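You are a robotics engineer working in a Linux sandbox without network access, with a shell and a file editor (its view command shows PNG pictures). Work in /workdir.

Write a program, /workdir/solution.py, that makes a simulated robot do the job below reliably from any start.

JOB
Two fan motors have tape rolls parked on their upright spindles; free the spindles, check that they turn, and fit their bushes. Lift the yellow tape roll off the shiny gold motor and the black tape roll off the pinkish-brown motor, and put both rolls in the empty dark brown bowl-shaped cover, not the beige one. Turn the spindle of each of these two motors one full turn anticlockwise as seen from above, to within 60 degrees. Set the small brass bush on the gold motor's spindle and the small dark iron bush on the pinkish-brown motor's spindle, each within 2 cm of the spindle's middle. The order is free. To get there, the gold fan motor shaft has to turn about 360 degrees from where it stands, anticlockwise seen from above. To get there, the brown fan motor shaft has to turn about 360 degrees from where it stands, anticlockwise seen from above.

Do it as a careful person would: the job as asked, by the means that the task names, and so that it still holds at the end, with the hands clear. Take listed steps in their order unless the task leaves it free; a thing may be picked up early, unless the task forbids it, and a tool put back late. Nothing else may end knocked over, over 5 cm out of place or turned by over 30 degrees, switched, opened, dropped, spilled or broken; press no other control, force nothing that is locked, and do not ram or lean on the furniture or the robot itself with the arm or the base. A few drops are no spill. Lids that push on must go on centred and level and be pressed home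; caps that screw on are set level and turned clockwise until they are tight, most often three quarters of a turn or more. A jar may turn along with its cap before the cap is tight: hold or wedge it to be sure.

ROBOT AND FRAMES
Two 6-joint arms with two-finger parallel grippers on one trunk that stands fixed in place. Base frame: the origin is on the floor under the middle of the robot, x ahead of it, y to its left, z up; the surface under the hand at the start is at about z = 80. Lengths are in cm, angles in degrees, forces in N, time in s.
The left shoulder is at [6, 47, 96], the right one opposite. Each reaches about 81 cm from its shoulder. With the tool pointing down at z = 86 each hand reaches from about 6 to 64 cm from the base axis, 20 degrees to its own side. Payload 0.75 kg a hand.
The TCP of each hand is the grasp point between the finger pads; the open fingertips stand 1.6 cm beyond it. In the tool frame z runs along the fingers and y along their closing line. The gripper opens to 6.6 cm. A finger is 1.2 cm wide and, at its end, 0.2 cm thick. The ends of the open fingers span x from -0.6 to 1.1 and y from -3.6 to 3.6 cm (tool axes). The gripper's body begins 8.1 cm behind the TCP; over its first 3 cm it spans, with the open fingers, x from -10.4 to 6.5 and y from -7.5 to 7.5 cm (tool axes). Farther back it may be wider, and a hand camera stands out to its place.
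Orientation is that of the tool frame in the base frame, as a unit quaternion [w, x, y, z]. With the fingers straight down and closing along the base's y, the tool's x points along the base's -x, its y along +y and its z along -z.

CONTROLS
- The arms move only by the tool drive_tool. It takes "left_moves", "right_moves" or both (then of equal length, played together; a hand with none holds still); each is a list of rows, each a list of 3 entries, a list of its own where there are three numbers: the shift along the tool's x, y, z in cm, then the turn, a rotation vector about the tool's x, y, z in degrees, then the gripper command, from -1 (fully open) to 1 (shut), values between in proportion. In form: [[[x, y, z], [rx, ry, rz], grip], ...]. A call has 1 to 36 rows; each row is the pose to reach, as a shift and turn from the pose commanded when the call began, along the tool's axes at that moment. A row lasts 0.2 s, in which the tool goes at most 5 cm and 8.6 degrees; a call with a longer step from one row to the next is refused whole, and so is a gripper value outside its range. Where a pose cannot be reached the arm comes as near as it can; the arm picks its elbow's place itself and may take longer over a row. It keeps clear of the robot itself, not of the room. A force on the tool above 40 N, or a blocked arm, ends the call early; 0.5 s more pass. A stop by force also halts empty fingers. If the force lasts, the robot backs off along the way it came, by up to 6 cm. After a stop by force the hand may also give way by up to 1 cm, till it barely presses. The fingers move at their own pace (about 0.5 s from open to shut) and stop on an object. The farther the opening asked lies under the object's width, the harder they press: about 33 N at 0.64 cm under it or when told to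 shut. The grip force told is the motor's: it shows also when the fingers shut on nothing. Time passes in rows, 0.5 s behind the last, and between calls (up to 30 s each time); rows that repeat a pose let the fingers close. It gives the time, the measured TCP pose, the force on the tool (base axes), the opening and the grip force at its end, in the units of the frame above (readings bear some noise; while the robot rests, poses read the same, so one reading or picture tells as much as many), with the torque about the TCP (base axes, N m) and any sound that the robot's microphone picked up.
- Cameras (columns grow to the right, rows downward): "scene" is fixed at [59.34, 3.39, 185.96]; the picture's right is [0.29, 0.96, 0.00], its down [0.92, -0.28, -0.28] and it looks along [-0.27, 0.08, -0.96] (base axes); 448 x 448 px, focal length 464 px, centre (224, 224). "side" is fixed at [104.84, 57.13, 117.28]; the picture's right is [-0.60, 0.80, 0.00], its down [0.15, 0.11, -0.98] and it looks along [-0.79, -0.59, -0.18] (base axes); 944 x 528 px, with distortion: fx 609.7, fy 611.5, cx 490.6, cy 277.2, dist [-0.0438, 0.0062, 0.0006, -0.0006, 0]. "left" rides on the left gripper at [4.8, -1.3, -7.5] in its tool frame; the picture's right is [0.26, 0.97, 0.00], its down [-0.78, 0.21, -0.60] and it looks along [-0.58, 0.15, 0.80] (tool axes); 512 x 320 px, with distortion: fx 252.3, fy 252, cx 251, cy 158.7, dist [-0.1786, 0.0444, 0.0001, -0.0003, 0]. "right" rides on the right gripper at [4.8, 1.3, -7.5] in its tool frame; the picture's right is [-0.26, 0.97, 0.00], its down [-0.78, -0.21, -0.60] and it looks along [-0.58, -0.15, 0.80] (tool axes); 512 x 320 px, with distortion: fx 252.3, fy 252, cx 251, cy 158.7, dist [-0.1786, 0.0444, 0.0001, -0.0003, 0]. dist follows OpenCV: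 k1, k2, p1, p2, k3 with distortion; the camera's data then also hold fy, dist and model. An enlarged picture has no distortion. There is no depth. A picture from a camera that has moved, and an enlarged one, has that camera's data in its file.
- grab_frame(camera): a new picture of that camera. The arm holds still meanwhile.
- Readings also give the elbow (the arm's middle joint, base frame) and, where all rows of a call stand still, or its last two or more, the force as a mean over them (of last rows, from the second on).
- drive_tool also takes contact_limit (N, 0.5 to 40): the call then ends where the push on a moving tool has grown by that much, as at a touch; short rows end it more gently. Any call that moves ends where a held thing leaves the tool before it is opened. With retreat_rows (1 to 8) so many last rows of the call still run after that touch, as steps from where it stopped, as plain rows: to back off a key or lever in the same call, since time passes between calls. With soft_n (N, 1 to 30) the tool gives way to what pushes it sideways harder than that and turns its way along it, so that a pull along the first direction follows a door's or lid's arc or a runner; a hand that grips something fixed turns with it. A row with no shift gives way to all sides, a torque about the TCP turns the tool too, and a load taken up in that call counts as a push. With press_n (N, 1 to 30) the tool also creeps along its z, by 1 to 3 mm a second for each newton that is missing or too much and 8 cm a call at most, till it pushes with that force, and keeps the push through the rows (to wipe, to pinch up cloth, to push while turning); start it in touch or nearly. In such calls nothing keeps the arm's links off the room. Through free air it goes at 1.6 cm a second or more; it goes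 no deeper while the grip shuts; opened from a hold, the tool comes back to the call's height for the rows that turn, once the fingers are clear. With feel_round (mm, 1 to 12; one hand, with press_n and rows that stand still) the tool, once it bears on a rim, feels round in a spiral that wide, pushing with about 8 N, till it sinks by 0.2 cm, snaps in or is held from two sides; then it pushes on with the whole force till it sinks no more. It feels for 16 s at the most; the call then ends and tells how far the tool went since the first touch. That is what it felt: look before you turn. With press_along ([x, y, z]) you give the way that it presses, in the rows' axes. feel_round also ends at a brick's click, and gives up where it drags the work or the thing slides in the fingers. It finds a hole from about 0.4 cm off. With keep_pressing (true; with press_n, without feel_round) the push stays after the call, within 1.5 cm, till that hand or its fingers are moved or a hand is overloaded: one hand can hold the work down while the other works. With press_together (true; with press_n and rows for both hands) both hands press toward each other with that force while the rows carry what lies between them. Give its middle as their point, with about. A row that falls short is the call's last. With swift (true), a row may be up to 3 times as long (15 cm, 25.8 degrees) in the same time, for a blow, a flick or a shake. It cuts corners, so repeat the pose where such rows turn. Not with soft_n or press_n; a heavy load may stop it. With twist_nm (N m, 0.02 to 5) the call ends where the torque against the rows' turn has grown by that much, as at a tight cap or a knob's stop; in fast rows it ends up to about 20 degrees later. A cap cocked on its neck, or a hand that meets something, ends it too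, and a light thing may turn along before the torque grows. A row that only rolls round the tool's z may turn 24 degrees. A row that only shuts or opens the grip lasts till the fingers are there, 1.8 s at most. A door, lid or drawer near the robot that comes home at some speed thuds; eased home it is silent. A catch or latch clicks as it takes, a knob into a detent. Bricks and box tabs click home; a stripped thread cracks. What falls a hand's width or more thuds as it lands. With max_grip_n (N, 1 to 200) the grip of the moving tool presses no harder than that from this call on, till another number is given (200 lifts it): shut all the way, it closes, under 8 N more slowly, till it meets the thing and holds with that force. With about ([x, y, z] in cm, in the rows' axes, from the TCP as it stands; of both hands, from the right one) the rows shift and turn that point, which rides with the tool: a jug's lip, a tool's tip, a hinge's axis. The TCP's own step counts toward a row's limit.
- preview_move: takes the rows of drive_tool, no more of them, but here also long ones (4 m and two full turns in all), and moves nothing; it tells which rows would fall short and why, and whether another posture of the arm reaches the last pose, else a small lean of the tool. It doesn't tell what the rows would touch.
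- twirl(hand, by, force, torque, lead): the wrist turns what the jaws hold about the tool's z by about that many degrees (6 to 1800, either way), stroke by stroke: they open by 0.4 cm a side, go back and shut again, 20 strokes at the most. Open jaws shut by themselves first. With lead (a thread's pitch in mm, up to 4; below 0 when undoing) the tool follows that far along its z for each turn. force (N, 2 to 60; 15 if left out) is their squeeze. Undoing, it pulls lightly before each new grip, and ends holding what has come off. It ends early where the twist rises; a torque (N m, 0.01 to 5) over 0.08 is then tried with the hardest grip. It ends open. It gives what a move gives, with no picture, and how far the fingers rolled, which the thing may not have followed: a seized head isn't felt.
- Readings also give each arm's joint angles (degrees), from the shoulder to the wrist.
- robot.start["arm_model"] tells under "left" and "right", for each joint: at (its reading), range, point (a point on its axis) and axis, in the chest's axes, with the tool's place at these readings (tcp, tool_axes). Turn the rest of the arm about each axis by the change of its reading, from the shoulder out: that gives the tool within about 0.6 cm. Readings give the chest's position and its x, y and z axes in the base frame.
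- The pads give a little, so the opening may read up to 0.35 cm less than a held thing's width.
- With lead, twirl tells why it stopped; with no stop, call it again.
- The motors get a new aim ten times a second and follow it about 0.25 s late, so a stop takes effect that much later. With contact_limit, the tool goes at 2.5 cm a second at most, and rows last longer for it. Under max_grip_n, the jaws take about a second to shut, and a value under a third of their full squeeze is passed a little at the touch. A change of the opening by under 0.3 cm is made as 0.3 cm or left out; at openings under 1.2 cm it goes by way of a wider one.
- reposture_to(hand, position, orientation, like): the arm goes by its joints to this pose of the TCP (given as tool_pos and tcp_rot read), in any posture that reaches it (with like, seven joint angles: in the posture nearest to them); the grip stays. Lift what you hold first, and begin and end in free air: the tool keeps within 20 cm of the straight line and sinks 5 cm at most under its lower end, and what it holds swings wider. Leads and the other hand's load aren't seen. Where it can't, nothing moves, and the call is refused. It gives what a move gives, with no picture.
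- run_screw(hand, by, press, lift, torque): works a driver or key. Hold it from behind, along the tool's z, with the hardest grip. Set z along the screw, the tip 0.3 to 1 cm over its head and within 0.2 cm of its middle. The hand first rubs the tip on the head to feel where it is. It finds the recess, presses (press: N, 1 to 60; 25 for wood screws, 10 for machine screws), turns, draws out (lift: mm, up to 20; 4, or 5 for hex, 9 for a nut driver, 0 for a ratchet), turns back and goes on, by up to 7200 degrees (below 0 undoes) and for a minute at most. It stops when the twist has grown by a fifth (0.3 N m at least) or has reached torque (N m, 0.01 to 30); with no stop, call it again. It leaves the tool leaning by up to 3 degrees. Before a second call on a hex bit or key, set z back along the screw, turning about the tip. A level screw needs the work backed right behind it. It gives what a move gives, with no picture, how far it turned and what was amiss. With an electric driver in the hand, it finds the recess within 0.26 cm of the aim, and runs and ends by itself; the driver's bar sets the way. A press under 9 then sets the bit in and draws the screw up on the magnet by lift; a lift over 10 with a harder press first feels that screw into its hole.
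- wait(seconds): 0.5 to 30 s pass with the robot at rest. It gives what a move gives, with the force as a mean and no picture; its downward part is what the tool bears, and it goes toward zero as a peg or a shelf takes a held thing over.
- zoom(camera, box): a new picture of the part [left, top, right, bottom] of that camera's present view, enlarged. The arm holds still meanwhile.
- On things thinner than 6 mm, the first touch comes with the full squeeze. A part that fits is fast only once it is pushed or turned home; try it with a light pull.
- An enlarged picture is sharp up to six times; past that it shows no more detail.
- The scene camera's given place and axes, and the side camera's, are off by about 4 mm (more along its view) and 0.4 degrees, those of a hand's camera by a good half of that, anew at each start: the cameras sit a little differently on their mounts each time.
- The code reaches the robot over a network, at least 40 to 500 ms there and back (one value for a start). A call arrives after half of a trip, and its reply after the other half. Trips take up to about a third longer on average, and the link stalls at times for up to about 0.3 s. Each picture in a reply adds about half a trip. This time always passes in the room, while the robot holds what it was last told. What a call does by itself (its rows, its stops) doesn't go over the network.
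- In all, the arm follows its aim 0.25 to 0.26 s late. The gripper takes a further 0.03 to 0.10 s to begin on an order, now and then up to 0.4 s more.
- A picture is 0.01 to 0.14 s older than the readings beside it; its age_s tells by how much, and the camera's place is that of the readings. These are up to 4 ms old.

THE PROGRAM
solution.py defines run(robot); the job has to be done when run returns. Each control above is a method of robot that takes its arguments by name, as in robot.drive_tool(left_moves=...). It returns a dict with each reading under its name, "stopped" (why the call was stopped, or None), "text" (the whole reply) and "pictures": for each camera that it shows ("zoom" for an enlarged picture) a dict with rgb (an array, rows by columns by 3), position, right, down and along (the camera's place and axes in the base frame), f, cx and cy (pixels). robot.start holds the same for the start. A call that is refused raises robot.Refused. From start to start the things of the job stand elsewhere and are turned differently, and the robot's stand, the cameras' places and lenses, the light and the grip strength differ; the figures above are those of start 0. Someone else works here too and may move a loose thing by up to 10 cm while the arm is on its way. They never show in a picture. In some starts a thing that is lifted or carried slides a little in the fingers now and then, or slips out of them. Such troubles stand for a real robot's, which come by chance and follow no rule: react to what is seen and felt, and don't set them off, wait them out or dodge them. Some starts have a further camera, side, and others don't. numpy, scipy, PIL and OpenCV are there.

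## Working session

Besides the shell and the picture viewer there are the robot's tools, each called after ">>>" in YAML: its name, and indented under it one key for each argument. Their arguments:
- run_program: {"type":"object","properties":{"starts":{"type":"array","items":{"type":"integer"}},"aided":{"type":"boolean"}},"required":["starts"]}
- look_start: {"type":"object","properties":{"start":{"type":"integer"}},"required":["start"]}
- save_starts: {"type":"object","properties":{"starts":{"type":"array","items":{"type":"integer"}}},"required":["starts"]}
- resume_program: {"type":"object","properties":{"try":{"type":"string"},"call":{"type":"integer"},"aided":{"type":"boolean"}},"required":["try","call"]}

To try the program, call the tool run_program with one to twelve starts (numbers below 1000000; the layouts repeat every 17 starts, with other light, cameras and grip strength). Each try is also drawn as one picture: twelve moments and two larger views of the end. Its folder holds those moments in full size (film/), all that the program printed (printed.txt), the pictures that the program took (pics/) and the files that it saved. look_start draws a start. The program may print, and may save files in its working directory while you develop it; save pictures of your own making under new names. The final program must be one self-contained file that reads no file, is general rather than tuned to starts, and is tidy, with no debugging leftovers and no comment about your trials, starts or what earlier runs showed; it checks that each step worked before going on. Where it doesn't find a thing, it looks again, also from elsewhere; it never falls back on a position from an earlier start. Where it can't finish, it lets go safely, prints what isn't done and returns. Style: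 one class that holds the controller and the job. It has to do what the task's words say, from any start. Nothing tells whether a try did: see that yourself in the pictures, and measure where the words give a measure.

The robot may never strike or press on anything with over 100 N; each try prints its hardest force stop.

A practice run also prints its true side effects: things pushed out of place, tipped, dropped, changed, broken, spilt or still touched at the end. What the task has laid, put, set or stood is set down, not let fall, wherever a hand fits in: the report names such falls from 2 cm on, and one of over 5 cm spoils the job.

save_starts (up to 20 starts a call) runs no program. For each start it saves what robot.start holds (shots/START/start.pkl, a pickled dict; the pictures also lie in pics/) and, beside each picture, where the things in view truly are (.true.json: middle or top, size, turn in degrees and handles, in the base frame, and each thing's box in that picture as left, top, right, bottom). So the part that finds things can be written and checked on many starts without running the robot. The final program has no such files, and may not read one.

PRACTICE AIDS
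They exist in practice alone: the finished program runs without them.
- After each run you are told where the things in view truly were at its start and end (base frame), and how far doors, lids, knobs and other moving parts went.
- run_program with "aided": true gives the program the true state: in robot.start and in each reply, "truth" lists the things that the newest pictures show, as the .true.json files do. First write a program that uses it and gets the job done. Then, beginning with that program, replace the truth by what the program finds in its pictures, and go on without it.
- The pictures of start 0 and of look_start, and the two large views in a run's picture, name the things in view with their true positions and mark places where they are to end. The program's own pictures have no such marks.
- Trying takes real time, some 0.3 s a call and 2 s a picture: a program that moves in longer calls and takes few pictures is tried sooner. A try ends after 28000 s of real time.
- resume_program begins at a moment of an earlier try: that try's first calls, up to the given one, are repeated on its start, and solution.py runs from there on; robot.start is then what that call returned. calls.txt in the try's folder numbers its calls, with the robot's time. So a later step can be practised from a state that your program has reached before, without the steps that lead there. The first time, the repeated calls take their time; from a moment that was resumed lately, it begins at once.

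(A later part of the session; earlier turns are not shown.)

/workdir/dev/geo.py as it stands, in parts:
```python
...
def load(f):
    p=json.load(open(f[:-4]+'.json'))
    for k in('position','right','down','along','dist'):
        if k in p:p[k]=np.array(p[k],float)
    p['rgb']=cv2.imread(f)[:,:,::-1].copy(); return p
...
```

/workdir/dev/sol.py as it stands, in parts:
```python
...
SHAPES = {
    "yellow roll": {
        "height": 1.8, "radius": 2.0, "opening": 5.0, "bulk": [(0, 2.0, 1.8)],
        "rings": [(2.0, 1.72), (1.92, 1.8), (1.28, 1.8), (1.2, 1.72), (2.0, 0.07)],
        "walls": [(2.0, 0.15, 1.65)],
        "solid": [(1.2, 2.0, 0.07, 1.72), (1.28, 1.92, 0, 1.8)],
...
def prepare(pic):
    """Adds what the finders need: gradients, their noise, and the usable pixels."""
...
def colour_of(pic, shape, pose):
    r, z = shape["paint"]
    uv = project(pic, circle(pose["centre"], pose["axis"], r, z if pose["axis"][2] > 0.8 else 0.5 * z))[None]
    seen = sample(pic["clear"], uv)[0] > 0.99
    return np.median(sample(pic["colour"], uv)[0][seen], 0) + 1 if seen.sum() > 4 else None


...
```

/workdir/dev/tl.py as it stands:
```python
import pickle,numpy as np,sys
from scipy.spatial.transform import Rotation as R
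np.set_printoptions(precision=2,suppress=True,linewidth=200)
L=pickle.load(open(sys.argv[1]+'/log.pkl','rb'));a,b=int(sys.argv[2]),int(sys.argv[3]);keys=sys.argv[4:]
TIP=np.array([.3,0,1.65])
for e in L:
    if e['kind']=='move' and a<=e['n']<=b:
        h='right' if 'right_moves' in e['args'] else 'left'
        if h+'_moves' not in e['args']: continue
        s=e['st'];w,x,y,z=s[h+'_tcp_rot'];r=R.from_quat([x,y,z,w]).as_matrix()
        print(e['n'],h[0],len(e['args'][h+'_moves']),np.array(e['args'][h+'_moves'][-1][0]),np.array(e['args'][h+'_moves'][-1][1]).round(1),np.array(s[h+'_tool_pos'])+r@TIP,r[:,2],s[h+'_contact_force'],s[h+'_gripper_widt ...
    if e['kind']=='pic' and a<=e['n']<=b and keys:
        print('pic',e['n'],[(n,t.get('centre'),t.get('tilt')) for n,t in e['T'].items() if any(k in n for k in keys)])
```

>>> run_program:
  starts: [41,42,43,44,45]
  aided: true

```text
start 41: the program ran to its end; ended at 680 s after 348 calls; force stops 0; side effects: tape yellow is still touched; picture: runs/025_start41/film.png
truly, at the start (base frame, cm): yellow tape roll middle [53.5, 30.2, 87.3], turned -90.0 degrees; cover top [34.9, 6.1, 80.4], turned 88.0 degrees; insulating tape roll middle [48.0, -12.0, 89.3], turned -90.0 degrees; gold fan motor shaft middle [53.5, 30.2, 87.9], turned to 0.0 degrees (shut 0.0, open 360.0); brown fan motor shaft middle [48.0, -12.0, 89.5], turned to 0.0 degrees (shut 0.0, open 360.0); brass shaft bush middle [23.5, 19.2, 80.7], turned 110.0 degrees; gold fan motor middle [53.5, 30.2, 83.3], turned -70.0 degrees; iron shaft bush middle [28.3, -9.6, 80.7], turned -117.0 degrees; brown fan motor middle [48.0, -12.0, 84.2], turned -90.0 degrees; scorched motor cover middle [34.9, 6.1, 82.2], turned 88.0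 degrees; yellow screwdriver middle [33.5, 27.3, 81.2], turned 85.0 degrees; teal nose pliers middle [35.0, 36.5, 80.8], turned -5.0 degrees; teal nose pliers handle middle [33.3, 38.8, 81.6], turned to 1.0 degrees (shut 0.0, open 34.0); red nose pliers middle [35.5, 39.5, 80.5], turned -15.0 degrees; red nose pliers handle middle [34.6, 41.9, 80.5], turned to 2.0 degrees (shut 0.0, open 34.0); threading wire middle [59.3, 17.9, 80.5], turned -90.0 degrees
truly, at the end (base frame, cm): yellow tape roll middle [34.9, 20.4, 88.1], turned 24.0 degrees; cover top [34.9, 6.1, 80.4], turned 88.0 degrees; insulating tape roll middle [48.0, -12.0, 89.3], turned -90.0 degrees; gold fan motor shaft middle [53.5, 30.2, 87.9], turned to 0.0 degrees (shut 0.0, open 360.0); brown fan motor shaft middle [48.0, -12.0, 89.5], turned to 0.0 degrees (shut 0.0, open 360.0); brass shaft bush middle [23.5, 19.2, 80.7], turned 110.0 degrees; gold fan motor middle [53.5, 30.2, 83.3], turned -70.0 degrees; iron shaft bush middle [28.3, -9.6, 80.7], turned -117.0 degrees; brown fan motor middle [48.0, -12.0, 84.2], turned -90.0 degrees; yellow screwdriver middle [33.5, 27.3, 81.2], turned 85.0 degrees; scorched motor cover middle [34.9, 6.1, 82.2], turned 88.0 degrees; teal nose pliers middle [35.0, 36.5, 80.8], turned -5.0 degrees; teal nose pliers handle middle [33.3, 38.8, 81.6], turned to 1.0 degrees (shut 0.0, open 34.0); red nose pliers middle [35.5, 39.5, 80.5], turned -15.0 degrees; red nose pliers handle middle [34.6, 41.9, 80.5], turned to 2.0 degrees (shut 0.0, open 34.0); threading wire middle [59.3, 17.9, 80.5], turned -90.0 degrees
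truly, parts that move: gold fan motor shaft turns from 0 (shut) to 360 (open) degrees: 0 at the start, 0 to 0 on the way, 0 at the end; brown fan motor shaft turns from 0 (shut) to 360 (open) degrees: 0 at the start, 0 to 0 on the way, 0 at the end; teal nose pliers handle turns from 0 (shut) to 34 (open) degrees: 1 at the start, 1 to 1 on the way, 1 at the end; red nose pliers handle turns from 0 (shut) to 34 (open) degrees: 2 at the start, 2 to 2 on the way, 2 at the end; pink combination pliers handle turns from 0 (shut) to 34 (open) degrees: 5 at the start, 5 to 5 on the way, 5 at the end; slate fan motor shaft turns from 0 (shut) to 360 (open) degrees: 0 at the start, 0 to 0 on the way, 0 at the end; capacitor drawer slides from 0 (shut) to 300 (open) mm: 0 at the start, 0 to 0 on the way, 0 at the end
rouble: the left hand was stopped: out of reach.
Trouble: the left hand was stopped: out of reach.
Trouble: the left hand was stopped: out of reach.
Not done: putting the yellow roll in the cover.
Trouble: the left hand was stopped: out of reach.
Trouble: the left hand was stopped: out of reach.
Trouble: the left hand was stopped: out of reach.
Trouble: the left hand was stopped: out of reach.
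Trouble: the left hand was stopped: out of reach.
Trouble: the left hand was stopped: out of reach.
Not done: turning the gold motor's spindle.
Trouble: the left hand was stopped: out of reach.
Trouble: the left hand was stopped: out of reach.
Trouble: the left hand was stopped: out of reach.
Trouble: the left hand was stopped: out of reach.
Trouble: the left hand was stopped: out of reach.
Trouble: the left hand was stopped: out of reach.
Not done: fitting the brass bush.
Trouble: the left hand was stopped: out of reach.
Trouble: the left hand was stopped: out of reach.
Trouble: the left hand was stopped: out of reach.
Trouble: the left hand was stopped: out of reach.
Trouble: the left hand was stopped: out of reach.
Trouble: the left hand was stopped: out of reach.
Not done: putting the black roll in the cover.
Trouble: the left hand was stopped: out of reach.
Trouble: the left hand was stopped: out of reach.
Trouble: the left hand was stopped: out of reach.
Trouble: the left hand was stopped: out of reach.
Trouble: the left hand was stopped: out of reach.
Trouble: the left hand was stopped: out of reach.
Not done: turning the brown motor's spindle.
Trouble: the left hand was stopped: out of reach.
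Trouble: the left hand was stopped: out of reach.
Trouble: the left hand was stopped: out of reach.
Trouble: the left hand was stopped: out of reach.
Trouble: the left hand was stopped: out of reach.
Trouble: the left hand was stopped: out of reach.
Not done: fitting the iron bush.
Trouble: the left hand was stopped: out of reach.
Trouble: the left hand was stopped: out of reach.
Trouble: the left hand was stopped: out of reach.
Trouble: the left hand was stopped: out of reach.
Trouble: the left hand was stopped: out of reach.
Trouble: the left hand was stopped: out of reach.
Trouble: the left hand was stopped: out of reach.
Trouble: the left hand was stopped: out of reach.
Trouble: the left hand was stopped: out of reach.
Trouble: the left hand was stopped: out of reach.
Trouble: the left hand was stopped: out of reach.
Trouble: the left hand was stopped: out of reach.

start 42: the program ran to its end; ended at 704 s after 425 calls; force stops 0; side effects: none; picture: runs/025_start42/film.png
truly, at the start (base frame, cm): yellow tape roll middle [53.5, 30.2, 87.3], turned -90.0 degrees; cover top [35.4, 7.7, 80.4], turned -21.0 degrees; insulating tape roll middle [48.0, -12.0, 89.3], turned -90.0 degrees; gold fan motor shaft middle [53.5, 30.2, 87.9], turned to 0.0 degrees (shut 0.0, open 360.0); brown fan motor shaft middle [48.0, -12.0, 89.5], turned to 0.0 degrees (shut 0.0, open 360.0); brass shaft bush middle [37.7, 21.3, 80.7], turned 164.0 degrees; gold fan motor middle [53.5, 30.2, 83.3], turned -70.0 degrees; iron shaft bush middle [23.7, -19.1, 80.7], turned 160.0 degrees; brown fan motor middle [48.0, -12.0, 84.2], turned -90.0 degrees; yellow screwdriver middle [33.5, 27.3, 81.2], turned 85.0 degrees; scorched motor cover middle [35.4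, 7.7, 82.2], turned -21.0 degrees; teal nose pliers middle [35.0, 36.5, 80.8], turned -5.0 degrees; teal nose pliers handle middle [33.3, 38.8, 81.6], turned to 1.0 degrees (shut 0.0, open 34.0); red nose pliers middle [35.5, 39.5, 80.5], turned -15.0 degrees; red nose pliers handle middle [34.6, 41.9, 80.5], turned to 2.0 degrees (shut 0.0, open 34.0); slate fan motor shaft middle [51.8, 50.5, 92.0], turned to 0.0 degrees (shut 0.0, open 360.0)
truly, at the end (base frame, cm): yellow tape roll middle [42.1, 17.4, 80.9], turned -156.0 degrees; cover top [35.4, 7.7, 80.4], turned -21.0 degrees; insulating tape roll middle [36.1, 9.5, 82.3], turned 14.0 degrees; gold fan motor shaft middle [53.5, 30.2, 87.9], turned to 12.1 degrees (shut 0.0, open 360.0); brown fan motor shaft middle [48.0, -12.0, 89.5], turned to -5.5 degrees (shut 0.0, open 360.0); brass shaft bush middle [53.5, 30.2, 87.1], turned 2.0 degrees; gold fan motor middle [53.5, 30.2, 83.3], turned -70.0 degrees; iron shaft bush middle [48.0, -12.0, 89.1], turned 177.0 degrees; brown fan motor middle [48.0, -12.0, 84.2], turned -90.0 degrees; bottle cap middle [34.7, 64.7, 109.3], turned -30.0 degrees; water bottle middle [34.7, 64.7, 94.9], turned -30.0 degrees; pink combination pliers middle [32.8, 50.6, 80.7], turned -19.0 degrees; pink combination pliers handle middle [31.7, 53.9, 80.7], turned to 5.0 degrees (shut 0.0, open 34.0); slate fan motor shaft middle [51.8, 50.5, 92.0], turned to 0.0 degrees (shut 0.0, open 360.0); teal nose pliers handle middle [33.3, 38.8, 81.6], turned to 1.0 degrees (shut 0.0, open 34.0); red nose pliers handle middle [34.6, 41.9, 80.5], turned to 2.0 degrees (shut 0.0, open 34.0)
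truly, parts that move: gold fan motor shaft turns from 0 (shut) to 360 (open) degrees: 0 at the start, 0 to 12.1 on the way, 12.1 at the end; brown fan motor shaft turns from 0 (shut) to 360 (open) degrees: 0 at the start, -5.6 to 0.1 on the way, -5.5 at the end; teal nose pliers handle turns from 0 (shut) to 34 (open) degrees: 1 at the start, 1 to 1 on the way, 1 at the end; red nose pliers handle turns from 0 (shut) to 34 (open) degrees: 2 at the start, 2 to 2 on the way, 2 at the end; slate fan motor shaft turns from 0 (shut) to 360 (open) degrees: 0 at the start, 0 to 0 on the way, 0 at the end; pink combination pliers handle turns from 0 (shut) to 34 (open) degrees: 5 at the start, 5 to 5 on the way, 5 at the end; tool drawer slides from 0 (shut) to 300 (open) mm: 0 at the start, 0 to 0 on the way, 0 at the end
Trouble: the yellow roll slipped out of the fingers.
Trouble: the yellow roll is not where it was looked for.
Trouble: the yellow roll is not where it was looked for.
Trouble: the yellow roll is not where it was looked for.
Trouble: the yellow roll is not where it was looked for.
Trouble: the yellow roll is not where it was looked for.
Not done: putting the yellow roll in the cover.
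Trouble: the brass bush is not where it was looked for.
Trouble: the brass bush slipped out of the fingers.
Trouble: the black roll slipped out of the fingers.
Trouble: the iron bush slipped out of the fingers.

start 43: the program ran to its end; ended at 509 s after 552 calls; force stops 0; side effects: bush tipped; bush on the floor; bush was dropped, not set down; picture: runs/025_start43/film.png
truly, at the start (base frame, cm): yellow tape roll middle [58.5, 30.2, 87.3], turned -90.0 degrees; cover top [41.4, 7.7, 80.4], turned -164.0 degrees; insulating tape roll middle [53.0, -12.0, 89.3], turned -90.0 degrees; gold fan motor shaft middle [58.5, 30.2, 87.9], turned to 0.0 degrees (shut 0.0, open 360.0); brown fan motor shaft middle [53.0, -12.0, 89.5], turned to 0.0 degrees (shut 0.0, open 360.0); brass shaft bush middle [37.5, 20.2, 80.7], turned 82.0 degrees; gold fan motor middle [58.5, 30.2, 83.3], turned -70.0 degrees; iron shaft bush middle [30.9, -8.5, 80.7], turned 123.0 degrees; brown fan motor middle [53.0, -12.0, 84.2], turned -90.0 degrees; scorched motor cover middle [41.4, 7.7, 82.2], turned -164.0 degrees; yellow screwdriver middle [38.5, 27.3, 81.2], turned 85.0 degrees; teal nose pliers middle [40.0, 36.5, 80.8], turned -5.0 degrees; teal nose pliers handle middle [38.3, 38.8, 81.6], turned to 1.0 degrees (shut 0.0, open 34.0)
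truly, at the end (base frame, cm): yellow tape roll middle [40.0, 5.1, 82.0], turned 177.0 degrees; cover top [41.4, 7.7, 80.4], turned -164.0 degrees; insulating tape roll middle [42.7, 9.4, 82.3], turned -69.0 degrees; gold fan motor shaft middle [58.5, 30.2, 87.9], turned to 0.2 degrees (shut 0.0, open 360.0); brown fan motor shaft middle [53.0, -12.0, 89.5], turned to -0.0 degrees (shut 0.0, open 360.0); brass shaft bush middle [58.5, 30.2, 87.1], turned 95.0 degrees; gold fan motor middle [58.5, 30.2, 83.3], turned -70.0 degrees; iron shaft bush middle [71.1, 16.8, 0.7], turned 127.0 degrees; brown fan motor middle [53.0, -12.0, 84.2], turned -90.0 degrees; bottle cap middle [39.7, 64.7, 109.3], turned -30.0 degrees; water bottle middle [39.7, 64.7, 94.9], turned -30.0 degrees; pink combination pliers middle [37.8, 50.6, 80.7], turned -19.0 degrees; pink combination pliers handle middle [36.7, 53.9, 80.7], turned to 5.0 degrees (shut 0.0, open 34.0); teal nose pliers handle middle [38.3, 38.8, 81.6], turned to 1.0 degrees (shut 0.0, open 34.0); red nose pliers handle middle [39.6, 41.9, 80.5], turned to 2.0 degrees (shut 0.0, open 34.0); red nose pliers middle [40.5, 39.5, 80.5], turned -15.0 degrees
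truly, parts that move: gold fan motor shaft turns from 0 (shut) to 360 (open) degrees: 0 at the start, 0 to 0.2 on the way, 0.2 at the end; brown fan motor shaft turns from 0 (shut) to 360 (open) degrees: 0 at the start, 0 to 0 on the way, -0 at the end; teal nose pliers handle turns from 0 (shut) to 34 (open) degrees: 1 at the start, 1 to 1 on the way, 1 at the end; pink combination pliers handle turns from 0 (shut) to 34 (open) degrees: 5 at the start, 5 to 5 on the way, 5 at the end; red nose pliers handle turns from 0 (shut) to 34 (open) degrees: 2 at the start, 2 to 2 on the way, 2 at the end; slate fan motor shaft turns from 0 (shut) to 360 (open) degrees: 0 at the start, 0 to 0 on the way, 0 at the end; capacitor drawer slides from 0 (shut) to 300 (open) mm: 0 at the start, 0 to 0 on the way, 0 at the end; tool drawer slides from 0 (shut) to 300 (open) mm: 0 at the start, 0 to 0 on the way, 0 at the end
Trouble: the yellow roll slipped out of the fingers.
Trouble: the brass bush slipped out of the fingers.
Trouble: the black roll slipped out of the fingers.
Trouble: the iron bush slipped out of the fingers.
Trouble: the iron bush is not where it was looked for.
Trouble: the iron bush is not where it was looked for.
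Trouble: the iron bush is not where it was looked for.
Trouble: the iron bush is not where it was looked for.
Trouble: the iron bush is not where it was looked for.
Not done: fitting the iron bush.

start 44: the program ran to its end; ended at 383 s after 290 calls; force stops 0; side effects: none; picture: runs/025_start44/film.png
truly, at the start (base frame, cm): yellow tape roll middle [58.5, 30.2, 87.3], turned -90.0 degrees; cover top [42.0, 9.0, 80.4], turned -90.0 degrees; insulating tape roll middle [53.0, -12.0, 89.3], turned -90.0 degrees; gold fan motor shaft middle [58.5, 30.2, 87.9], turned to 0.0 degrees (shut 0.0, open 360.0); brown fan motor shaft middle [53.0, -12.0, 89.5], turned to 0.0 degrees (shut 0.0, open 360.0); brass shaft bush middle [38.6, 21.0, 80.7], turned -104.0 degrees; gold fan motor middle [58.5, 30.2, 83.3], turned -70.0 degrees; iron shaft bush middle [29.2, 1.9, 80.7], turned -61.0 degrees; brown fan motor middle [53.0, -12.0, 84.2], turned -90.0 degrees; yellow screwdriver middle [38.5, 27.3, 81.2], turned 85.0 degrees; scorched motor cover middle [42.0, 9.0, 82.2], turned -90.0 degrees; teal nose pliers middle [40.0, 36.5, 80.8], turned -5.0 degrees; teal nose pliers handle middle [38.3, 38.8, 81.6], turned to 1.0 degrees (shut 0.0, open 34.0); red nose pliers middle [40.5, 39.5, 80.5], turned -15.0 degrees; red nose pliers handle middle [39.6, 41.9, 80.5], turned to 2.0 degrees (shut 0.0, open 34.0)
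truly, at the end (base frame, cm): yellow tape roll middle [40.6, 6.4, 82.0], turned -137.0 degrees; cover top [42.0, 9.0, 80.4], turned -90.0 degrees; insulating tape roll middle [43.2, 10.9, 82.4], turned -79.0 degrees; gold fan motor shaft middle [58.6, 30.2, 87.9], turned to -0.1 degrees (shut 0.0, open 360.0); brown fan motor shaft middle [53.0, -12.0, 89.5], turned to 0.7 degrees (shut 0.0, open 360.0); brass shaft bush middle [58.6, 30.2, 87.1], turned -84.0 degrees; gold fan motor middle [58.6, 30.2, 83.3], turned -70.0 degrees; iron shaft bush middle [53.0, -12.0, 89.1], turned -31.0 degrees; brown fan motor middle [53.0, -12.0, 84.2], turned -90.0 degrees; bottle cap middle [39.7, 64.7, 109.3], turned -30.0 degrees; water bottle middle [39.7, 64.7, 94.9], turned -30.0 degrees; pink combination pliers middle [37.8, 50.6, 80.7], turned -19.0 degrees; pink combination pliers handle middle [36.7, 53.9, 80.7], turned to 5.0 degrees (shut 0.0, open 34.0); teal nose pliers handle middle [38.3, 38.8, 81.6], turned to 1.0 degrees (shut 0.0, open 34.0); red nose pliers handle middle [39.6, 41.9, 80.5], turned to 2.0 degrees (shut 0.0, open 34.0); red nose pliers middle [40.5, 39.5, 80.5], turned -15.0 degrees
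truly, parts that move: gold fan motor shaft turns from 0 (shut) to 360 (open) degrees: 0 at the start, -0.1 to 0 on the way, -0.1 at the end; brown fan motor shaft turns from 0 (shut) to 360 (open) degrees: 0 at the start, 0 to 0.7 on the way, 0.7 at the end; teal nose pliers handle turns from 0 (shut) to 34 (open) degrees: 1 at the start, 1 to 1 on the way, 1 at the end; red nose pliers handle turns from 0 (shut) to 34 (open) degrees: 2 at the start, 2 to 2 on the way, 2 at the end; pink combination pliers handle turns from 0 (shut) to 34 (open) degrees: 5 at the start, 5 to 5 on the way, 5 at the end; slate fan motor shaft turns from 0 (shut) to 360 (open) degrees: 0 at the start, 0 to 0 on the way, 0 at the end; capacitor drawer slides from 0 (shut) to 300 (open) mm: 0 at the start, 0 to 0 on the way, 0 at the end; tool drawer slides from 0 (shut) to 300 (open) mm: 0 at the start, 0 to 0 on the way, 0 at the end
Trouble: the yellow roll slipped out of the fingers.
Trouble: the brass bush slipped out of the fingers.
Trouble: the black roll slipped out of the fingers.
Trouble: the iron bush slipped out of the fingers.
Trouble: the iron bush slipped out of the fingers.

start 45: the program ran to its end; ended at 726 s after 525 calls; force stops 0; side effects: bush tipped; bush was dropped, not set down; brass shaft bush was let fall 10 cm into its place; picture: runs/025_start45/film.png
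truly, at the start (base frame, cm): yellow tape roll middle [53.5, 30.2, 87.3], turned -90.0 degrees; cover top [37.0, 9.0, 80.4], turned -90.0 degrees; insulating tape roll middle [48.0, -12.0, 89.3], turned -90.0 degrees; gold fan motor shaft middle [53.5, 30.2, 87.9], turned to 0.0 degrees (shut 0.0, open 360.0); brown fan motor shaft middle [48.0, -12.0, 89.5], turned to 0.0 degrees (shut 0.0, open 360.0); brass shaft bush middle [26.3, 12.3, 80.7], turned 15.0 degrees; gold fan motor middle [53.5, 30.2, 83.3], turned -70.0 degrees; iron shaft bush middle [23.8, -15.6, 80.7], turned -87.0 degrees; brown fan motor middle [48.0, -12.0, 84.2], turned -90.0 degrees; yellow screwdriver middle [33.5, 27.3, 81.2], turned 85.0 degrees; scorched motor cover middle [37.0, 9.0, 82.2], turned -90.0 degrees; teal nose pliers middle [35.0, 36.5, 80.8], turned -5.0 degrees; teal nose pliers handle middle [33.3, 38.8, 81.6], turned to 1.0 degrees (shut 0.0, open 34.0); red nose pliers middle [35.5, 39.5, 80.5], turned -15.0 degrees; red nose pliers handle middle [34.6, 41.9, 80.5], turned to 2.0 degrees (shut 0.0, open 34.0); slate fan motor shaft middle [51.8, 50.5, 92.0], turned to 0.0 degrees (shut 0.0, open 360.0)
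truly, at the end (base frame, cm): yellow tape roll middle [35.7, 6.3, 82.0], turned -87.0 degrees; cover top [37.0, 9.0, 80.4], turned -90.0 degrees; insulating tape roll middle [38.1, 10.9, 82.3], turned -44.0 degrees; gold fan motor shaft middle [53.5, 30.2, 87.9], turned to -0.0 degrees (shut 0.0, open 360.0); brown fan motor shaft middle [48.0, -12.0, 89.5], turned to -1.5 degrees (shut 0.0, open 360.0); brass shaft bush middle [33.6, 16.5, 81.3], turned 74.0 degrees; gold fan motor middle [53.5, 30.2, 83.3], turned -70.0 degrees; iron shaft bush middle [48.0, -12.0, 89.1], turned -74.0 degrees; brown fan motor middle [48.0, -12.0, 84.2], turned -90.0 degrees; bottle cap middle [34.7, 64.7, 109.3], turned -30.0 degrees; water bottle middle [34.7, 64.7, 94.9], turned -30.0 degrees; pink combination pliers middle [32.8, 50.6, 80.7], turned -19.0 degrees; pink combination pliers handle middle [31.7, 53.9, 80.7], turned to 5.0 degrees (shut 0.0, open 34.0); slate fan motor shaft middle [51.8, 50.5, 92.0], turned to 0.0 degrees (shut 0.0, open 360.0); teal nose pliers handle middle [33.3, 38.8, 81.6], turned to 1.0 degrees (shut 0.0, open 34.0); red nose pliers handle middle [34.6, 41.9, 80.5], turned to 2.0 degrees (shut 0.0, open 34.0)
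truly, parts that move: gold fan motor shaft turns from 0 (shut) to 360 (open) degrees: 0 at the start, 0 to 0 on the way, -0 at the end; brown fan motor shaft turns from 0 (shut) to 360 (open) degrees: 0 at the start, -1.5 to 0 on the way, -1.5 at the end; teal nose pliers handle turns from 0 (shut) to 34 (open) degrees: 1 at the start, 1 to 1 on the way, 1 at the end; red nose pliers handle turns from 0 (shut) to 34 (open) degrees: 2 at the start, 2 to 2 on the way, 2 at the end; slate fan motor shaft turns from 0 (shut) to 360 (open) degrees: 0 at the start, 0 to 0 on the way, 0 at the end; pink combination pliers handle turns from 0 (shut) to 34 (open) degrees: 5 at the start, 5 to 5 on the way, 5 at the end; tool drawer slides from 0 (shut) to 300 (open) mm: 0 at the start, 0 to 0 on the way, 0 at the end; capacitor drawer slides from 0 (shut) to 300 (open) mm: 0 at the start, 0 to 0 on the way, 0 at the end
Trouble: the yellow roll slipped out of the fingers.
Trouble: the brass bush slipped out of the fingers.
Trouble: the brass bush is not where it was looked for.
Trouble: the brass bush is not where it was looked for.
Trouble: the brass bush is not where it was looked for.
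Trouble: the brass bush is not where it was looked for.
Trouble: the brass bush is not where it was looked for.
Not done: fitting the brass bush.
Trouble: the black roll slipped out of the fingers.
Trouble: the iron bush slipped out of the fingers.
```

```bash
cd /workdir; sed -n '/DROP/,$p' runs/025_start41/notes.txt | cut -c1-150 | head -24; python3 - <<'EOF'
import pickle,numpy as np
L=pickle.load(open('runs/025_start41/log.pkl','rb'));k=0
for i,e in enumerate(L):
    if e['kind']=='move' and 'out of reach' in e['st']['text']:
        s=e['st'];t=s['text'];print(e['n'],s['left_joint angles'],s['left_tool_pos'],t[t.index('chest axes'):].split('\n',1)[1][:500]);k+=1
        if k>1:break
EOF
echo; sed -n '/DROP/,$p' runs/025_start42/notes.txt | cut -c1-150 | head -14; echo;  sed -n '/DROP brass/,$p' runs/025_start45/notes.txt | cut -c1-150 | grep -v survey | head -16; echo; sed -n '/DROP iron/,$p' runs/025_start43/notes.txt | cut -c1-150 | head -2
```

```text
[41 32s] DROP yellow roll 16 19
[44 39s] TROUBLE the yellow roll slipped out of the fingers
[52 55s] calibrate left [0.09 -0.11 -0.35] 0.89
[53 55s] spot gold motor [53.47 30.16 86.36] [-0.17 0.19] 0.63 0.93 [255 239 218] 87.00
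[56 60s] change [53.60 30.60 86.40] 1.09
[57 60s] change [27.20 22.80 80.00] 1.09
[58 60s] recognise yellow roll [27.76 22.57 83.62] [-0.78 -0.63 -0.00] 0.61 114 [217 207 97.41] 86.00
[58 60s] change [70.10 33.60 80.00] 0.20
[59 60s] grip left [7.03 88.71 -30.00]
[61 65s] recognise yellow roll [26.97 22.29 82.22] [0.77 0.64 0.01] 0.68 70 [190 181 85.82] 87.00
[62 65s] recognise yellow roll [26.93 22.37 82.34] [-0.77 -0.63 -0.01] 0.64 134 [213 203 94.62] 87.00
[62 65s] grip left [7.01 89.14 -30.00]
[66 74s] spot yellow roll [26.76 21.49 82.09] [44.05 36.64] 0.74 1.00 [187 179 88.95] 87.00
[70 80s] gripped yellow roll 3.60
[72 82s] spot yellow roll [27.00 21.44 87.49] [44.24 36.34] 0.83 0.76 [163 153 67.05] 87.00
[72 82s] in hand [1.26 0.02 1.19] [-48.53 -0.77]
[72 82s] set down yellow roll 3.80 [34.20 21.80 80.00] 0.00 42 57.89
[75 89s] TROUBLE the left hand was stopped: out of reach
[79 97s] set down yellow roll 6.20 [34.20 21.80 80.00] 0.00 42 57.89
[81 102s] TROUBLE the left hand was stopped: out of reach
[85 110s] set down yellow roll 6.20 [34.20 21.80 80.00] 0.00 42 57.89
[87 115s] TROUBLE the left hand was stopped: out of reach
[91 123s] set down yellow roll 6.20 [34.20 21.80 80.00] 0.00 42 57.89
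[93 128s] TROUBLE the left hand was stopped: out of reach

[35 46s] DROP yellow roll 13 19
[38 54s] TROUBLE the yellow roll slipped out of the fingers
[46 71s] calibrate left [0.17 0.10 -0.26] 0.71
[47 71s] spot gold motor [53.66 30.19 86.29] [0.04 0.33] 0.56 0.90 [256 249 218] 95.00
[50 78s] change [41.00 15.90 80.00] 1.14
[51 78s] change [53.00 29.10 86.40] 1.06
[52 78s] change [66.80 40.50 80.00] 0.22
[59 87s] survey yellow roll right 0.26 [28.55 32.75 80.00] 0.17 [126 86.72 84.32] 77.00
[73 117s] TROUBLE the yellow roll is not where it was looked for
[75 120s] calibrate left [0.17 0.10 -0.27] 0.72
[76 120s] spot gold motor [53.66 30.17 86.34] [-0.14 0.12] 0.56 0.90 [250 229 204] 83.00
[79 127s] change [41.00 15.90 80.00] 1.14
[80 127s] change [53.00 29.10 86.40] 1.06
[81 127s] change [66.80 40.50 80.00] 0.22

[112 170s] DROP brass bush 2 4
[115 174s] TROUBLE the brass bush slipped out of the fingers
[122 188s] spot gold motor [53.46 29.82 86.49] [-0.00 0.25] 0.76 0.75 [226 205 177] 93.00
[122 188s] SEAT None None
[127 196s] change [25.70 11.40 80.00] 1.07
[128 196s] change [33.20 16.20 80.00] 0.70
[129 196s] change [74.90 40.50 80.00] 0.33
[130 196s] change [69.80 27.30 80.00] 0.29
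[174 250s] TROUBLE the brass bush is not where it was looked for
[177 256s] spot gold motor [53.47 29.81 86.46] [0.02 0.24] 0.77 0.76 [233 214 186] 64.00
[177 256s] SEAT None None
[182 264s] change [26.00 11.40 80.00] 1.08
[183 264s] change [32.90 15.90 80.00] 0.69
[184 264s] change [74.90 40.50 80.00] 0.31
[185 264s] change [69.80 27.30 80.00] 0.27
[227 317s] TROUBLE the brass bush is not where it was looked for

[241 285s] DROP iron bush 1 4
[244 288s] TROUBLE the iron bush slipped out of the fingersTraceback (most recent call last):
  File "<stdin>", line 5, in <module>
IndexError: list index out of range
```

```bash
cd /workdir; python3 - <<'EOF'
import pickle,numpy as np
L=pickle.load(open('runs/025_start41/log.pkl','rb'));k=0
for i,e in enumerate(L):
    if e['kind']=='move' and 'out of reach' in e['st']['text']:
        s=e['st'];t=s['text'];j=t.index('out of reach');print(e['n'],s['left_joint angles'],s['left_tool_pos'],t[max(0,j-200):j+300].replace('\n',' | '));k+=1
        if k>1:break
st=pickle.load(open('shots/0/start.pkl','rb'));print(st['arm_model']['left']['range'])
EOF
python3 dev/tl.py runs/025_start43 236 244 iron | cut -c1-170; python3 dev/fv.py /tmp/a.png 2 420 025_start42:50 025_start45:128
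```

```text
75 [41.4, -3.9, 0.0, 141.0, 27.4, 1.8, -26.3] [33.94, 21.99, 89.33] .3, 5.4] | left_wrist_torque: [0.18, 0.33, -0.16] | left_gripper_width: 3.6 | left_grasp_force: 32.9 | left_joint angles: [41.4, -3.9, 0.0, 141.0, 27.4, 1.8, -26.3] | left_elbow: [8.9, 44.41, 126.29] | left hand out of reach, approached as far as the arm can: row 1 (row 1: the arm can't take that pose from this posture; short by 1.9 cm and 1.0 degrees) | right_tool_pos: [27.93, -39.01, 112.39] | right_tcp_rot: [-0.006, -0.177, 0.984, -0.001] | right_contact_force: [-0.3, -1.1, 0.4] | right_wrist_torque: [-0.02, -0.
81 [41.9, -3.2, 0.0, 140.2, 31.4, 1.7, -30.1] [34.05, 21.37, 89.4] 7.3, 4.0] | left_wrist_torque: [0.14, 0.31, -0.17] | left_gripper_width: 3.6 | left_grasp_force: 32.9 | left_joint angles: [41.9, -3.2, 0.0, 140.2, 31.4, 1.7, -30.1] | left_elbow: [9.19, 44.1, 126.3] | left hand out of reach, approached as far as the arm can: row 1 (row 1: the arm can't take that pose from this posture; short by 2.4 cm and 1.0 degrees) | right_tool_pos: [27.93, -39.01, 112.38] | right_tcp_rot: [-0.006, -0.177, 0.984, -0.001] | right_contact_force: [0.1, -1.6, -0.5] | right_wrist_torque: [-0.02, 0.0
[[-175.0, 175.0], [-104.0, 70.0], [0.0, 0.0], [2.0, 178.0], [-175.0, 175.0], [-105.0, 126.0], [-175.0, 175.0]]
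236 r 5 [ 0.37 -0.06  1.43] [ 0.2  0.  -0.3] [30.91 -8.33 80.25] [ 0.15  0.2  -0.97] [0.8, 3.6, 6.8] 4.2 
237 r 1 [0 0 0] [0 0 0] [30.97 -8.3  80.26] [ 0.15  0.2  -0.97] [1.8, 2.0, 9.5] 2.3 
238 r 5 [-2.22 -0.09 -4.78] [-0.3 -2.7  0.4] [31.   -8.23 83.13] [ 0.15  0.2  -0.97] [-2.7, 0.6, -10.3] 2.3 
pic 239 [('iron shaft bush', [31.1, -8.4, 83.6], 0)]
240 r 2 [-1.08 -0.04 -3.67] [-0.1  0.1 -0. ] [31.12 -8.1  86.89] [ 0.15  0.2  -0.97] [0.0, -1.0, -9.5] 2.3 
241 r 6 [ -5.21 -11.37  -3.85] [ 8.3 -7.5 19.5] [ 42.92 -10.4   94.09] [ 0.34  0.23 -0.91] [-12.0, -12.8, -3.2] 2.3 
242 r 4 [-6.21 -7.17  3.1 ] [ 0.   0.  -0.2] [ 52.81 -12.03  93.99] [ 0.34  0.23 -0.91] [-17.6, -13.0, -3.5] 3.0 
243 r 2 [0 0 0] [0 0 0] [ 52.84 -12.07  94.  ] [ 0.35  0.22 -0.91] [-16.4, -12.7, -3.6] 3.0 
244 r 1 [0 0 0] [0 0 0] [ 52.87 -11.99  94.03] [ 0.34  0.22 -0.91] [-9.8, -6.2, -0.2] 0.0 
```

View /tmp/a.png

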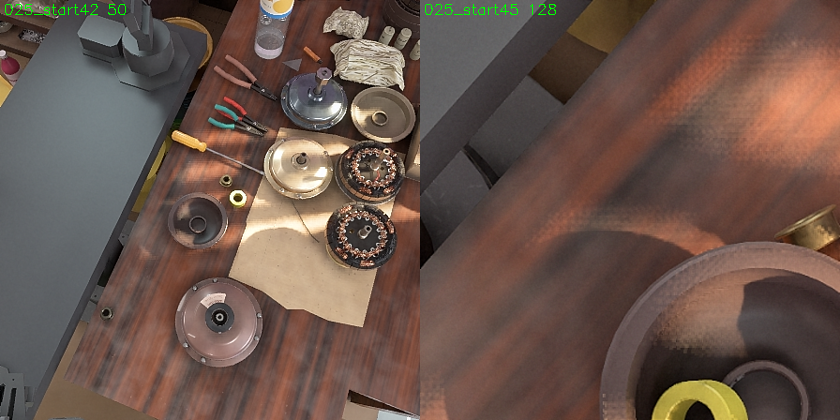

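```bash
cd /workdir; python3 dev/fv.py /tmp/a.png 2 420 025_start42:51 025_start45:129; python3 - <<'EOF'
import pickle,numpy as np,sys
sys.path.insert(0,'dev');import sol
np.set_printoptions(precision=2,suppress=True)
for r,n,name in(('025_start42',51,'yellow roll'),('025_start45',129,'brass bush')):
    L=pickle.load(open('runs/%s/log.pkl'%r,'rb'));p=[e for e in L if e['kind']=='pic' and e['n']==n][0];pic=sol.prepare(p['pic'])
    F=sorted([e['result'] for e in L if e['kind']=='fit' and e['n']==n and e['result']],key=lambda f:-f['match'])
    print(r,len(F),pic['grey'])
    for f in F[:3]: print(f['centre'],f['axis'],round(f['match'],2),f['points'],sol.colour_of(pic,sol.SHAPES[name],f))
    if name=='yellow roll': print(sol.colour_of(pic,sol.SHAPES[name],{'centre':np.array([42.0,17.2,80]),'axis':sol.UP}),pic['rgb'][180:270:10,224])
EOF
```

```text
025_start42 14 90.0
[41.77 15.92 82.1 ] [-0.12  0.68 -0.73] 0.76 114 [255.07 254.76 211.07]
[41.76 15.93 82.08] [-0.12  0.68 -0.73] 0.76 115 [255.15 254.86 211.22]
[41.75 15.93 82.04] [-0.1   0.69 -0.72] 0.74 113 [255.15 254.73 210.34]
[200.86 149.6  108.12] [[106  87  34]
 [ 74  54  23]
 [ 76  55  22]
 [ 93  73  16]
 [254 248 183]
 [254 243 164]
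 [134 117  41]
 [124 110  43]
 [ 55  40  29]]
025_start45 14 83.0
[34.3  13.71 82.35] [-0.38  0.92  0.12] 0.49 111 [160.38 118.85 103.29]
[32.65 15.95 81.95] [ 0.92 -0.38 -0.11] 0.49 75 [91.17 68.01 46.32]
[32.6  15.03 80.14] [ 0.46 -0.87 -0.17] 0.46 113 [150.75 112.51  99.05]
```

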